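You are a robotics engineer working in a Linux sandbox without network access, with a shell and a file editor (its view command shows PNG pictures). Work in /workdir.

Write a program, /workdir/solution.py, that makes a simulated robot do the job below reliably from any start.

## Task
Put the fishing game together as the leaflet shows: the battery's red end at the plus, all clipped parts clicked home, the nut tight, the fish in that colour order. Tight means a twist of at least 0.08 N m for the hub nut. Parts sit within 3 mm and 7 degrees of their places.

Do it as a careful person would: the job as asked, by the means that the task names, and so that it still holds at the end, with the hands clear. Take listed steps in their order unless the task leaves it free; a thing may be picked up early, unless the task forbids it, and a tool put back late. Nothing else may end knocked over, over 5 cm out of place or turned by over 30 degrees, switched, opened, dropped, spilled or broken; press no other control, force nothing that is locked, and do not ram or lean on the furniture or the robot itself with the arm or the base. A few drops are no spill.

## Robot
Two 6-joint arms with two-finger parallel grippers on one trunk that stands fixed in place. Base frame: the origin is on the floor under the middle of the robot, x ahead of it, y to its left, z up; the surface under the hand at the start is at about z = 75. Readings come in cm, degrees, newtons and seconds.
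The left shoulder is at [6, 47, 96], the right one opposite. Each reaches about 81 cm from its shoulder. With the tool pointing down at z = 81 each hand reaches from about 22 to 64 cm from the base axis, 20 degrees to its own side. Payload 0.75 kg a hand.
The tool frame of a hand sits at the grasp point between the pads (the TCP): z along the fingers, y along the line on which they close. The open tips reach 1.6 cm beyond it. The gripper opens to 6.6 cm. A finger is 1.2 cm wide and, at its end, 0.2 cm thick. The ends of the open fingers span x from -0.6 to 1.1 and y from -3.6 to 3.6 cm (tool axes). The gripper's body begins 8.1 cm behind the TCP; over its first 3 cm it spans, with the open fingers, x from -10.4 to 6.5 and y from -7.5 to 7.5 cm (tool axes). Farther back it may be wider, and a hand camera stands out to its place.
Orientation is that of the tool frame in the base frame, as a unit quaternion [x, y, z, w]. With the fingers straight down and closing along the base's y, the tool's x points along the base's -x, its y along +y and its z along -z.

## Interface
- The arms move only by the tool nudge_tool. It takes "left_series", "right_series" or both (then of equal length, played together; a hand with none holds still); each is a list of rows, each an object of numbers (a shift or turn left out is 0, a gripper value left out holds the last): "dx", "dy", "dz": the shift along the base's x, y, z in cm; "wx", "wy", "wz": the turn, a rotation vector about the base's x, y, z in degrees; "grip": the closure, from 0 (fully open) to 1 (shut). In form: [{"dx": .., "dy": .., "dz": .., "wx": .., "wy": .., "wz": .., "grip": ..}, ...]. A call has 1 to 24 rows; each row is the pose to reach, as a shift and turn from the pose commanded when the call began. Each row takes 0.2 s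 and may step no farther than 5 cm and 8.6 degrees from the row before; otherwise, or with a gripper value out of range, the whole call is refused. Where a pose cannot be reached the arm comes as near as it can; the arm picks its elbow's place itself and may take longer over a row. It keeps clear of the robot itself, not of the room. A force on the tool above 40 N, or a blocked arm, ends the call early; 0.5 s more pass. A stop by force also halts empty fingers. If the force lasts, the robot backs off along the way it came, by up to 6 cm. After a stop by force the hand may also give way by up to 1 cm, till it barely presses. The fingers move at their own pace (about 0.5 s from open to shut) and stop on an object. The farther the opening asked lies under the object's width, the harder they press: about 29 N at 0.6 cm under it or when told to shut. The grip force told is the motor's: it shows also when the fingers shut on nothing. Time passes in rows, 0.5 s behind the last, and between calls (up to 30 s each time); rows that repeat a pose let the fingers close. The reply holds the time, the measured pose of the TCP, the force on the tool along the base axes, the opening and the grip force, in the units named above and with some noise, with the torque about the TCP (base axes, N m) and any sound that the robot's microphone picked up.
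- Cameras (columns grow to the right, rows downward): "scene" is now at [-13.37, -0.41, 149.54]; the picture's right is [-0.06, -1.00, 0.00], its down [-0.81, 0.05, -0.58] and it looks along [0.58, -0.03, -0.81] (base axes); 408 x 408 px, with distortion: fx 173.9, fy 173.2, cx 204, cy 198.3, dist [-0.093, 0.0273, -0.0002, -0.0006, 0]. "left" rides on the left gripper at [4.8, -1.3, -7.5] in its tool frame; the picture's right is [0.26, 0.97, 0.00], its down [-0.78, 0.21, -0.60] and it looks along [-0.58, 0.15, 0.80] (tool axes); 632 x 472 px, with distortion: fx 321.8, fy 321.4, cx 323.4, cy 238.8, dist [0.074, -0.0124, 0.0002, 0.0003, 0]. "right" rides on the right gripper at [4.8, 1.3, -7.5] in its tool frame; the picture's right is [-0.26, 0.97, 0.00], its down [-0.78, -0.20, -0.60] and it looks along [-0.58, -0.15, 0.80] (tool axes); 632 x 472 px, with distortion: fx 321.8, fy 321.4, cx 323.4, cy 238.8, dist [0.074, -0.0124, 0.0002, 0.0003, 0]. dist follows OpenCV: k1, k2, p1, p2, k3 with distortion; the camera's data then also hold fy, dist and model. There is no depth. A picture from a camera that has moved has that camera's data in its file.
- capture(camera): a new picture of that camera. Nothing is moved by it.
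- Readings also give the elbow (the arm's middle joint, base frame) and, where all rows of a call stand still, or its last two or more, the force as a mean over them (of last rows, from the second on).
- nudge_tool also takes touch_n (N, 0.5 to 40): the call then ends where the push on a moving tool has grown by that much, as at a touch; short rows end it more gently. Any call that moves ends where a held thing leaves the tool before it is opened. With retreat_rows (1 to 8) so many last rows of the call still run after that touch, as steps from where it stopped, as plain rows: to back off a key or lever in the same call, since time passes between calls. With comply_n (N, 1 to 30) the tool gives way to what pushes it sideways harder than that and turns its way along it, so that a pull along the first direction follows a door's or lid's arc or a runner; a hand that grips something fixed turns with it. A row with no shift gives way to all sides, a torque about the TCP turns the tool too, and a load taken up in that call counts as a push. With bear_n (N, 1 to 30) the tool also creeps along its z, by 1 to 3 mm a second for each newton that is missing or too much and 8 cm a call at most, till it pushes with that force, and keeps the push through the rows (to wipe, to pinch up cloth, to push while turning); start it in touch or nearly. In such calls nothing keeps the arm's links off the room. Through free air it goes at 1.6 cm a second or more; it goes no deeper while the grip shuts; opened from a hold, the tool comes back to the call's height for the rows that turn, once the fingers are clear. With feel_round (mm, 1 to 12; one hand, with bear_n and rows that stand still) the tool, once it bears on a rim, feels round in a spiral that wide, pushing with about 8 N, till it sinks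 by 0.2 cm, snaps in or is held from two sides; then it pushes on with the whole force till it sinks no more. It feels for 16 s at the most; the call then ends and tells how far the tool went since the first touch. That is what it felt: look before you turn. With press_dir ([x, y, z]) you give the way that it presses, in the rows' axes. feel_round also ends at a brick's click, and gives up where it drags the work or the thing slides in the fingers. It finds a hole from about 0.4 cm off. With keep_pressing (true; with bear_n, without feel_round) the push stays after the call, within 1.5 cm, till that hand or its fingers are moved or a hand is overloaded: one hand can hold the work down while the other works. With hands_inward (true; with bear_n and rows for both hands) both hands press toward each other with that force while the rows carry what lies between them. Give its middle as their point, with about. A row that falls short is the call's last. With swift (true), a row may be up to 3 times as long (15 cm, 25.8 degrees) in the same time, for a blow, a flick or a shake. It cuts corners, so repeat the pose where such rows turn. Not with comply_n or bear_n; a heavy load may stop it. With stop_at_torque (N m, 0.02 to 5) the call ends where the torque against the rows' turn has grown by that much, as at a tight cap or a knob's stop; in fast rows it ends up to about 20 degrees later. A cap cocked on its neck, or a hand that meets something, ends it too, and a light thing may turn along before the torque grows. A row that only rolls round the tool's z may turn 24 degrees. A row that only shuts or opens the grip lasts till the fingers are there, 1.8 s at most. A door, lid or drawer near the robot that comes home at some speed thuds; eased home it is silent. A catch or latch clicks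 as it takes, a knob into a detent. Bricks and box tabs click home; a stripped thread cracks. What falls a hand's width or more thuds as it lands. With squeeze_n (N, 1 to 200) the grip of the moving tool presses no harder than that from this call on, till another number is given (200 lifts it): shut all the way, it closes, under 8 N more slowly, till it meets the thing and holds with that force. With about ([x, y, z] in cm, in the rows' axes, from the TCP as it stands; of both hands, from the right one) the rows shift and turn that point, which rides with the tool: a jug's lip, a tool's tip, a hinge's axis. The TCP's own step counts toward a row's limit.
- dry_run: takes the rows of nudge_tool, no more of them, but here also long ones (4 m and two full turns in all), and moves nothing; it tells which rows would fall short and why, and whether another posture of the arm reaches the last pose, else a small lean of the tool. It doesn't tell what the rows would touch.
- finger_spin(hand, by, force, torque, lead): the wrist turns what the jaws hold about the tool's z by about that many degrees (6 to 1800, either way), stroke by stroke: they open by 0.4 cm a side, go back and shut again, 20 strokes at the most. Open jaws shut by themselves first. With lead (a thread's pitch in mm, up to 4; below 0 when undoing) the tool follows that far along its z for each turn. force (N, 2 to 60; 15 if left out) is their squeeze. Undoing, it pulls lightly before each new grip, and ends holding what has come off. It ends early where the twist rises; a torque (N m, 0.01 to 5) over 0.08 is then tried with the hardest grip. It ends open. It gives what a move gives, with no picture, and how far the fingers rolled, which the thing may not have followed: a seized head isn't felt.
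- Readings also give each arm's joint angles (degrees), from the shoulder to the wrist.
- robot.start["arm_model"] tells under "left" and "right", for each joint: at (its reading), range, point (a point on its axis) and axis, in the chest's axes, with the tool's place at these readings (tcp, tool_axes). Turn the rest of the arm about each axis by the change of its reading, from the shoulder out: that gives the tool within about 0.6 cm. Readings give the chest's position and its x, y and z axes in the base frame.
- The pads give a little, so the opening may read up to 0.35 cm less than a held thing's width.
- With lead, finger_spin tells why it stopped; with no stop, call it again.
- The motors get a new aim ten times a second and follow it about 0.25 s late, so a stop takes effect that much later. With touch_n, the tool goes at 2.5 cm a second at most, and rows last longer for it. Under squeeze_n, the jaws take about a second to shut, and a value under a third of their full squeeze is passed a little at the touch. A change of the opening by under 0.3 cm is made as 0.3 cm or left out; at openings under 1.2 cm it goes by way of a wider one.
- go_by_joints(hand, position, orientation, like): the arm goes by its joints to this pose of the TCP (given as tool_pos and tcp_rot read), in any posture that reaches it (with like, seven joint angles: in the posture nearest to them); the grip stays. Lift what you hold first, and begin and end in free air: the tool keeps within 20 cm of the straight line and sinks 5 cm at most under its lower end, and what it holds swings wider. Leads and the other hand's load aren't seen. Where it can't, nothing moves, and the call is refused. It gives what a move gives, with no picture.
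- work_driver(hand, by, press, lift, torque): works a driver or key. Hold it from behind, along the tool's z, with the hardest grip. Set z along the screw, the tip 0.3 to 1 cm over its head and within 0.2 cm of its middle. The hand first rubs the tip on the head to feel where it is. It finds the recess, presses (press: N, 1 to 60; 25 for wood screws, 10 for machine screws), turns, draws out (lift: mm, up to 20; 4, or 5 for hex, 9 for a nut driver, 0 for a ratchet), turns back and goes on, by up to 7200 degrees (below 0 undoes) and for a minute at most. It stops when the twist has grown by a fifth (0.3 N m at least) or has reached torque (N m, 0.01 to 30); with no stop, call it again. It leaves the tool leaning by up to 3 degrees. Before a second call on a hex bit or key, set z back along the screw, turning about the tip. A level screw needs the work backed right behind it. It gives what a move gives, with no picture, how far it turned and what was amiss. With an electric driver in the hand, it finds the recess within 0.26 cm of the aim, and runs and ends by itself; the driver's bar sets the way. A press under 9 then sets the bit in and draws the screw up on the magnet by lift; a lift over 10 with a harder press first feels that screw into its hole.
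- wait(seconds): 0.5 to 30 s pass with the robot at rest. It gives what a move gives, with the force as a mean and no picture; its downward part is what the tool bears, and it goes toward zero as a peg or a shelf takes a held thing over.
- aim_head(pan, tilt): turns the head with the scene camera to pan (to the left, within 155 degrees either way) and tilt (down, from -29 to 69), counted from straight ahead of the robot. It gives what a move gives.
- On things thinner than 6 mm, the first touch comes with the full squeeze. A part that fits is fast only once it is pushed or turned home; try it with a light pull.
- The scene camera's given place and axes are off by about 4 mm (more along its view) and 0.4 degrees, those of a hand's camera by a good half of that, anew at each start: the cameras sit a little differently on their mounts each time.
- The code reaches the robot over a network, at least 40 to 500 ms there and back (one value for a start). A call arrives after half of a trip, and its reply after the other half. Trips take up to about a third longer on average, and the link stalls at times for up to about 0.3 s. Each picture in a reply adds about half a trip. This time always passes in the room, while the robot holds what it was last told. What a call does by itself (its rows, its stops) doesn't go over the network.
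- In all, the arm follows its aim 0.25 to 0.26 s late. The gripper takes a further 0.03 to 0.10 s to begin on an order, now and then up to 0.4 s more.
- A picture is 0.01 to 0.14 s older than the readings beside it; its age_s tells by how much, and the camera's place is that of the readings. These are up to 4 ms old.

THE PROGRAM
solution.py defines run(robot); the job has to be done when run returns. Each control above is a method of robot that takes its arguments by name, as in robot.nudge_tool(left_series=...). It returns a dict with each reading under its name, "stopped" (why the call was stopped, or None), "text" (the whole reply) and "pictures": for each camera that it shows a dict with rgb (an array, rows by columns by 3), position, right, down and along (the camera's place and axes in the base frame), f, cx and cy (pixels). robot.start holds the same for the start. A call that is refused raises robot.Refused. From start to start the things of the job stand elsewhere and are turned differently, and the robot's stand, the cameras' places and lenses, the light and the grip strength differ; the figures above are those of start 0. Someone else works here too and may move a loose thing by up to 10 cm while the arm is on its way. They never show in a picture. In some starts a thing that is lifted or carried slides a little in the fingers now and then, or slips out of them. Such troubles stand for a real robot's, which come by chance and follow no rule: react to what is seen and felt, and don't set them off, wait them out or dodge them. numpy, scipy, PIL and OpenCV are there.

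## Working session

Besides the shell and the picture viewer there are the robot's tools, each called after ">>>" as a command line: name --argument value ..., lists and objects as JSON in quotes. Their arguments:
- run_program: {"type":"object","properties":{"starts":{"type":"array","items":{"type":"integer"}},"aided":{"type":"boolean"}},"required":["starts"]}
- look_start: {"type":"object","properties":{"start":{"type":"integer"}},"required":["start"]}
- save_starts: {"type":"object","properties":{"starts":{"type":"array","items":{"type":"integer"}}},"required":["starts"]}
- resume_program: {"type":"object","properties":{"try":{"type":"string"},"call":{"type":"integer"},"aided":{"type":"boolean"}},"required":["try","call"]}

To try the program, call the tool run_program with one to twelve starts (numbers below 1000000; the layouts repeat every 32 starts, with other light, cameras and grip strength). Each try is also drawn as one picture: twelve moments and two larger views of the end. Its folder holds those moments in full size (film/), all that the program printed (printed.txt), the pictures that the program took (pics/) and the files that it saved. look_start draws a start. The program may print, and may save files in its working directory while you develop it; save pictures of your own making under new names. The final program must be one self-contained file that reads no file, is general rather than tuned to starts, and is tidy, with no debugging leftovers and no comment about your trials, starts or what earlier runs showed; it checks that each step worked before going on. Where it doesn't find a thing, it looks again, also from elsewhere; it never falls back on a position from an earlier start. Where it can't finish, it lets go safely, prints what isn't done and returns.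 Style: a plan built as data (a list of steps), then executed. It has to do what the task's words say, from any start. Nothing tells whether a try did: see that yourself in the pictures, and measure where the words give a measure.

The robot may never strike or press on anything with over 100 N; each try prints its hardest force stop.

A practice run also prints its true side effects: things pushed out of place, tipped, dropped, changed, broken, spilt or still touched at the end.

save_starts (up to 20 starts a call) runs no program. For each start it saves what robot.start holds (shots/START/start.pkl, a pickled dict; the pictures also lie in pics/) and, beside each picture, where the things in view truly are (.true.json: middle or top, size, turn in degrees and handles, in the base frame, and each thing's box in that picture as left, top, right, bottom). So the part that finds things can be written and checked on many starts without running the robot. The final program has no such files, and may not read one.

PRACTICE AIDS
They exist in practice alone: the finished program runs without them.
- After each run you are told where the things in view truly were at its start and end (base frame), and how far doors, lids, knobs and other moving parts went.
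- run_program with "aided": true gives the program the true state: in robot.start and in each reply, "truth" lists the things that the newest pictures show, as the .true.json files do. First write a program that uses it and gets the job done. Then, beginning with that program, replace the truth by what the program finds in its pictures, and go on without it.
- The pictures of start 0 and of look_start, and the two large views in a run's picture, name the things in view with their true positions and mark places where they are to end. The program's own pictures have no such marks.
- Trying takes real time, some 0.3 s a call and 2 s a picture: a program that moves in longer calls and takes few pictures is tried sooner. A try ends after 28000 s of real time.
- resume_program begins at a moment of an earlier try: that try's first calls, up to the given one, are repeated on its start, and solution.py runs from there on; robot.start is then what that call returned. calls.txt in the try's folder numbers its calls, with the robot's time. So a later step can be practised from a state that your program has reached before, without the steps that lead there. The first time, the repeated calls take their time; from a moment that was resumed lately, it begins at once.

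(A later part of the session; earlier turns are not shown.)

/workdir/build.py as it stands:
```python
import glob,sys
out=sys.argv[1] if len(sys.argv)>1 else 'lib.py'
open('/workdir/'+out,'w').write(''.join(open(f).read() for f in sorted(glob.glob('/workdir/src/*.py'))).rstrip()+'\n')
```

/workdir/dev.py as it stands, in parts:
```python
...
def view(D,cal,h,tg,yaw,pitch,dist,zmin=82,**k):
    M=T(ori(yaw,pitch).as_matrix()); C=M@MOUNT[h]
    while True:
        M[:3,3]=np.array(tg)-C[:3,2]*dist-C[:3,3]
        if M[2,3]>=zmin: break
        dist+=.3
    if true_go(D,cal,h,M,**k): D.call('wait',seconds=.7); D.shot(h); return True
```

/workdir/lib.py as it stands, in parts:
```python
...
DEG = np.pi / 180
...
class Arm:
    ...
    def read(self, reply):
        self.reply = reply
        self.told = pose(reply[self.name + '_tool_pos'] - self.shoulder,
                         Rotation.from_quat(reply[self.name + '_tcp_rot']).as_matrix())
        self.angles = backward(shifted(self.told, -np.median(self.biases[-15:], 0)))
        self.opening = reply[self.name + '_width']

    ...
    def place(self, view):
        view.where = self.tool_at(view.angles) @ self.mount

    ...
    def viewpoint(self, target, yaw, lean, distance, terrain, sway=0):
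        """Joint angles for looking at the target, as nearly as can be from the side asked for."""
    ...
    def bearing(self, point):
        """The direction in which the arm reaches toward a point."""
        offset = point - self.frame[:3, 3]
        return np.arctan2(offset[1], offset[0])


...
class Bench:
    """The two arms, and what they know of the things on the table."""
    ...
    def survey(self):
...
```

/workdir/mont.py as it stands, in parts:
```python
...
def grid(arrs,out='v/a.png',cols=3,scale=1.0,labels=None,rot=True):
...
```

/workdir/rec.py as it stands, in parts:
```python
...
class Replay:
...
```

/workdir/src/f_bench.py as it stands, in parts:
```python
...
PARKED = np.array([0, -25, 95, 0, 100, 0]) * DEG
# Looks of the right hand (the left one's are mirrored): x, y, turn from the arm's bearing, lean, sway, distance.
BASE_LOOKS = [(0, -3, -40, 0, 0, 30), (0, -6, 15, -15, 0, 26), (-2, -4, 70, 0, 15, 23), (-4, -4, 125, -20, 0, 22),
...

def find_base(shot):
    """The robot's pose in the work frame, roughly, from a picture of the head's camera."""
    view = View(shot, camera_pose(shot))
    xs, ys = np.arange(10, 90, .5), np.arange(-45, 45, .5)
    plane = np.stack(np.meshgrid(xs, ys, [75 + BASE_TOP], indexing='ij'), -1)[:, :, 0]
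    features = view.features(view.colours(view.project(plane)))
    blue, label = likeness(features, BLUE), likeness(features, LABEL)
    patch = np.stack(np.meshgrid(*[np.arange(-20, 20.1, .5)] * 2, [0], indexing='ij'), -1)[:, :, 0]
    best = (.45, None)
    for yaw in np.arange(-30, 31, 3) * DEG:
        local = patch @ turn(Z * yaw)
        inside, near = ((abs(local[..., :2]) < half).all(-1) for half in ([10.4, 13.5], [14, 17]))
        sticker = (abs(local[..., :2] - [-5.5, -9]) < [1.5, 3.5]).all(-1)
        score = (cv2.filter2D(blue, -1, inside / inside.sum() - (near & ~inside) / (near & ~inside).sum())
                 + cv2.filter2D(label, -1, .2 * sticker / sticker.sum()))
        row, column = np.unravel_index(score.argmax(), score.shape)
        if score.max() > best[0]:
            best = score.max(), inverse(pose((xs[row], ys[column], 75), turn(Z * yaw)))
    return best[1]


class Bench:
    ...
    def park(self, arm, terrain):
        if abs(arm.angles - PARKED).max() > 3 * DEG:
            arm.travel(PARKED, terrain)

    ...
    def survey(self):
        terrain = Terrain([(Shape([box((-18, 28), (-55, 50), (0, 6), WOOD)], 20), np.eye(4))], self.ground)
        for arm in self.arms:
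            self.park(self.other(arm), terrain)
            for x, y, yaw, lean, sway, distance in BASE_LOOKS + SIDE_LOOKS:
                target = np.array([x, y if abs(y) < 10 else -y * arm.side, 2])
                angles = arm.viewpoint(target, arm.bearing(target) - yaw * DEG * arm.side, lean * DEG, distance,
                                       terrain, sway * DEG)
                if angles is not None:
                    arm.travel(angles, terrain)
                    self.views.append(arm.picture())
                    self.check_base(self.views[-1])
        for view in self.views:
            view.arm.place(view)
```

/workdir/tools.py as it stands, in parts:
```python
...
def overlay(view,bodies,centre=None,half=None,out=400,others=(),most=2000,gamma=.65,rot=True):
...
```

View /workdir/v/a.png

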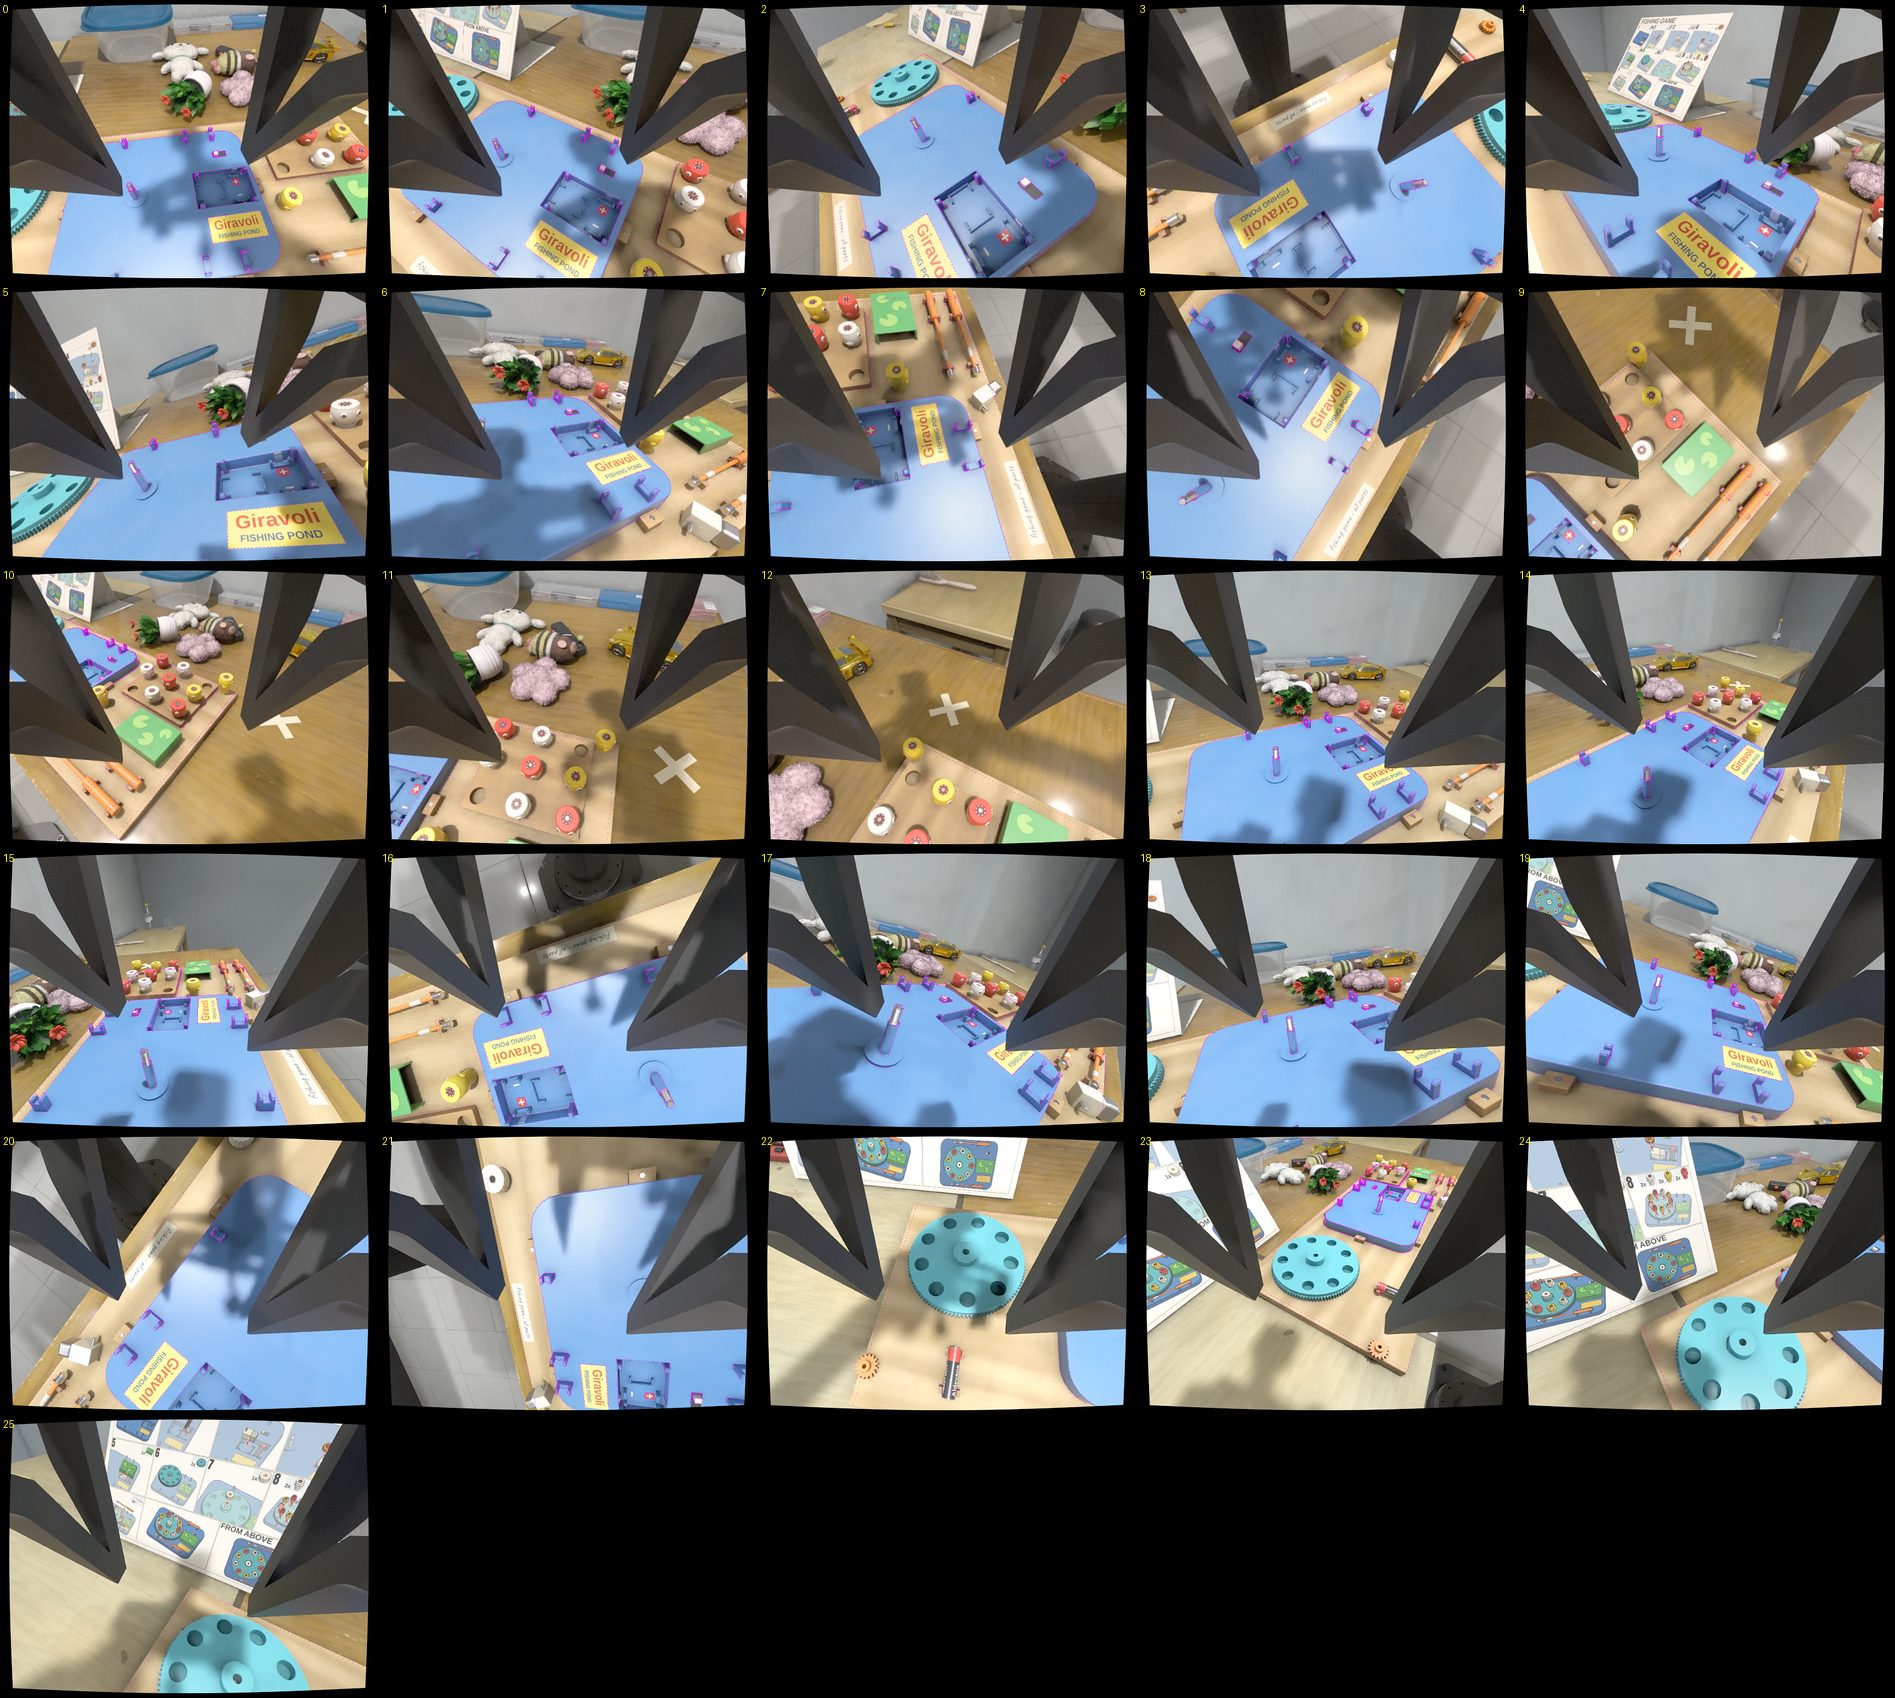

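```bash
cd /workdir; cat > t6.py <<'EOF'
from tools import *
import rec
lib.LOG=open('/dev/null','w')
b=Bench(rec.Replay(sys.argv[1])); b.survey(); V=b.views
ims=[]
for i,c in ((4,(-9.5,-12,3)),(4,(10,5,3)),(6,(-10,-8,3)),(6,(0,-9,3)),(19,(-10,5,3)),(19,(-9,-12,3)),(1,(0,-13,3)),(1,(-5.5,-8,3.4)),(7,(-9,-12,3)),(16,(0,-9,3)),(17,(0,3.8,5)),(23,(-8,12,3))):
    ims.append(overlay(V[i],b.fixed[:3],c,4.5,480,others=b.fixed))
grid(ims,'v/a.png',cols=4,labels=range(99))
EOF
python3 t6.py 012_start3
```

```text
(no output)
```

View /workdir/v/a.png

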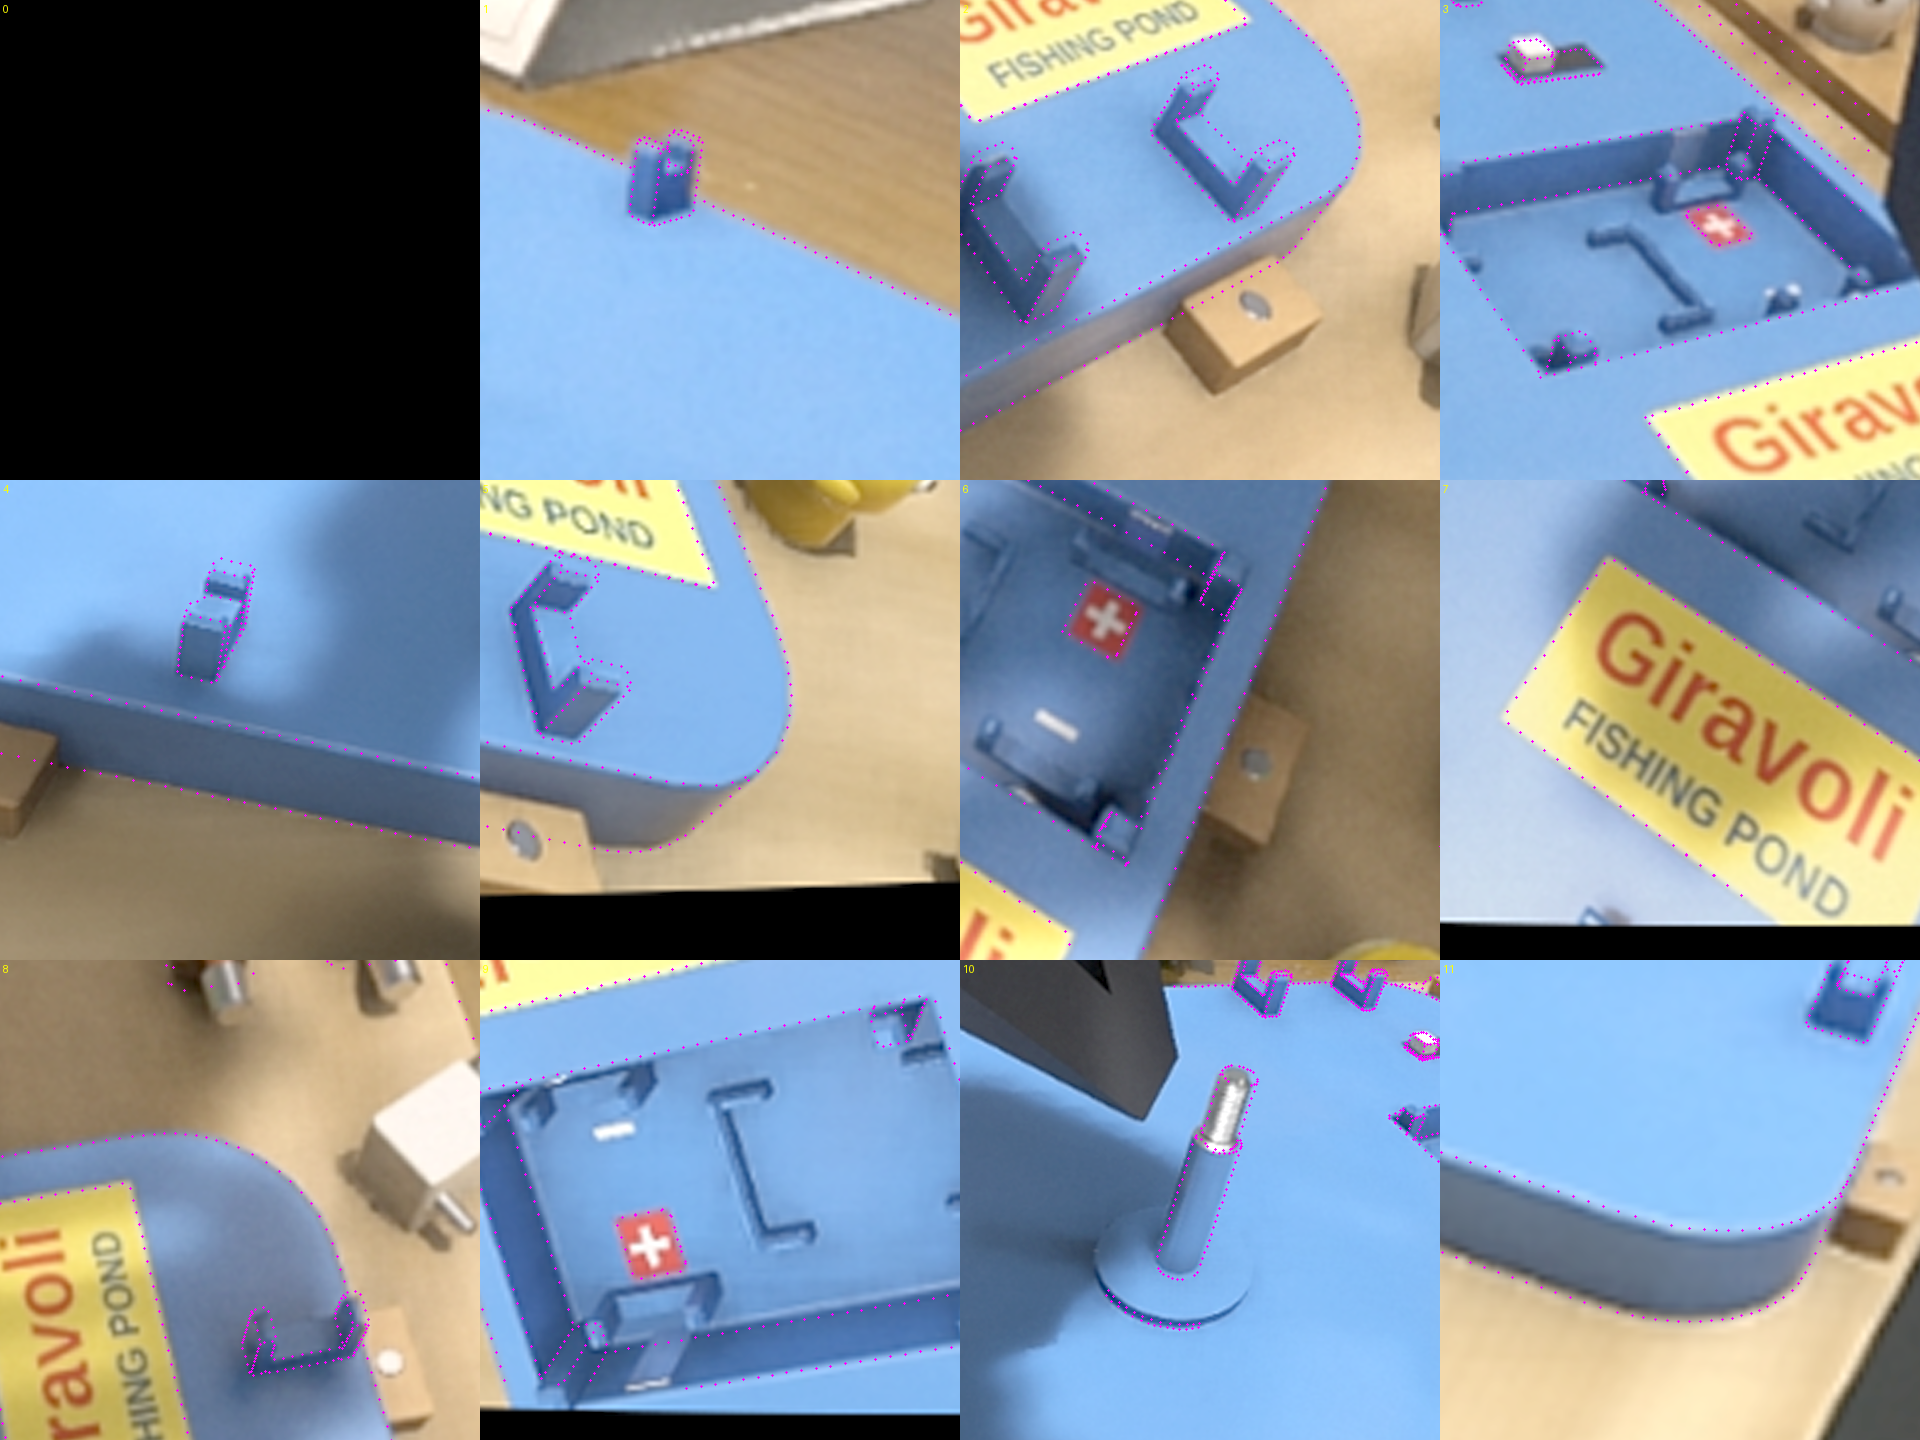

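```bash
cd /workdir; python3 - <<'EOF'
s=open('src/f_bench.py').read()
a=s.index('# Looks of the right'); b=s.index('def find_base')
s=s[:a]+'''# Looks: x and y of the target, turn from the arm's bearing, lean, sway, distance. The left arm mirrors the first set.
BASE_LOOKS = [(0, -3, -40, 0, 0, 30), (0, -6, 15, -15, 0, 26), (-2, -4, 70, 0, 15, 23), (-4, -4, 125, -20, 0, 22),
              (0, -4, 30, 25, -15, 22), (2, 0, -20, 30, 15, 25), (-4, -3, -75, 15, -15, 21),
              (-6, -2, -125, -15, 0, 22), (-10, -4, -40, -35, 0, 22)]
SIDE_LOOKS = {'right': [(-8, -20, -30, -30, 0, 26), (-6, -36, -20, -25, 0, 28), (2, -30, 60, 5, 0, 27),
                        (14, -27, 20, -10, 0, 27), (9, -33, -50, -10, 0, 28)],
              'left': [(-12, 14, -10, -25, 0, 24), (-6, 26, 30, -30, 0, 28), (-4, 35, -50, 0, 0, 27),
                       (-5, 37, 20, -15, 0, 28)]}


'''+s[b:]
s=s.replace('''            for x, y, yaw, lean, sway, distance in BASE_LOOKS + SIDE_LOOKS:
                target = np.array([x, y if abs(y) < 10 else -y * arm.side, 2])
                angles = arm.viewpoint(target, arm.bearing(target) - yaw * DEG * arm.side, lean * DEG, distance,
                                       terrain, sway * DEG)
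''','''            mirror = np.array([1, 0, -1, 1, -1, 1] if arm.name == 'left' else [1] * 6)
            for x, y, yaw, lean, sway, distance in [*BASE_LOOKS * mirror, *SIDE_LOOKS[arm.name]]:
                target = np.array([x, y, 2])
                angles = arm.viewpoint(target, arm.bearing(target) + yaw * DEG, lean * DEG, distance, terrain, sway * DEG)
''')
s=s.replace("        for view in self.views:\n            view.arm.place(view)","        self.park(arm, terrain)\n        for view in self.views:\n            view.arm.place(view)")
open('src/f_bench.py','w').write(s)
EOF
python3 build.py
```

```text
(no output)
```

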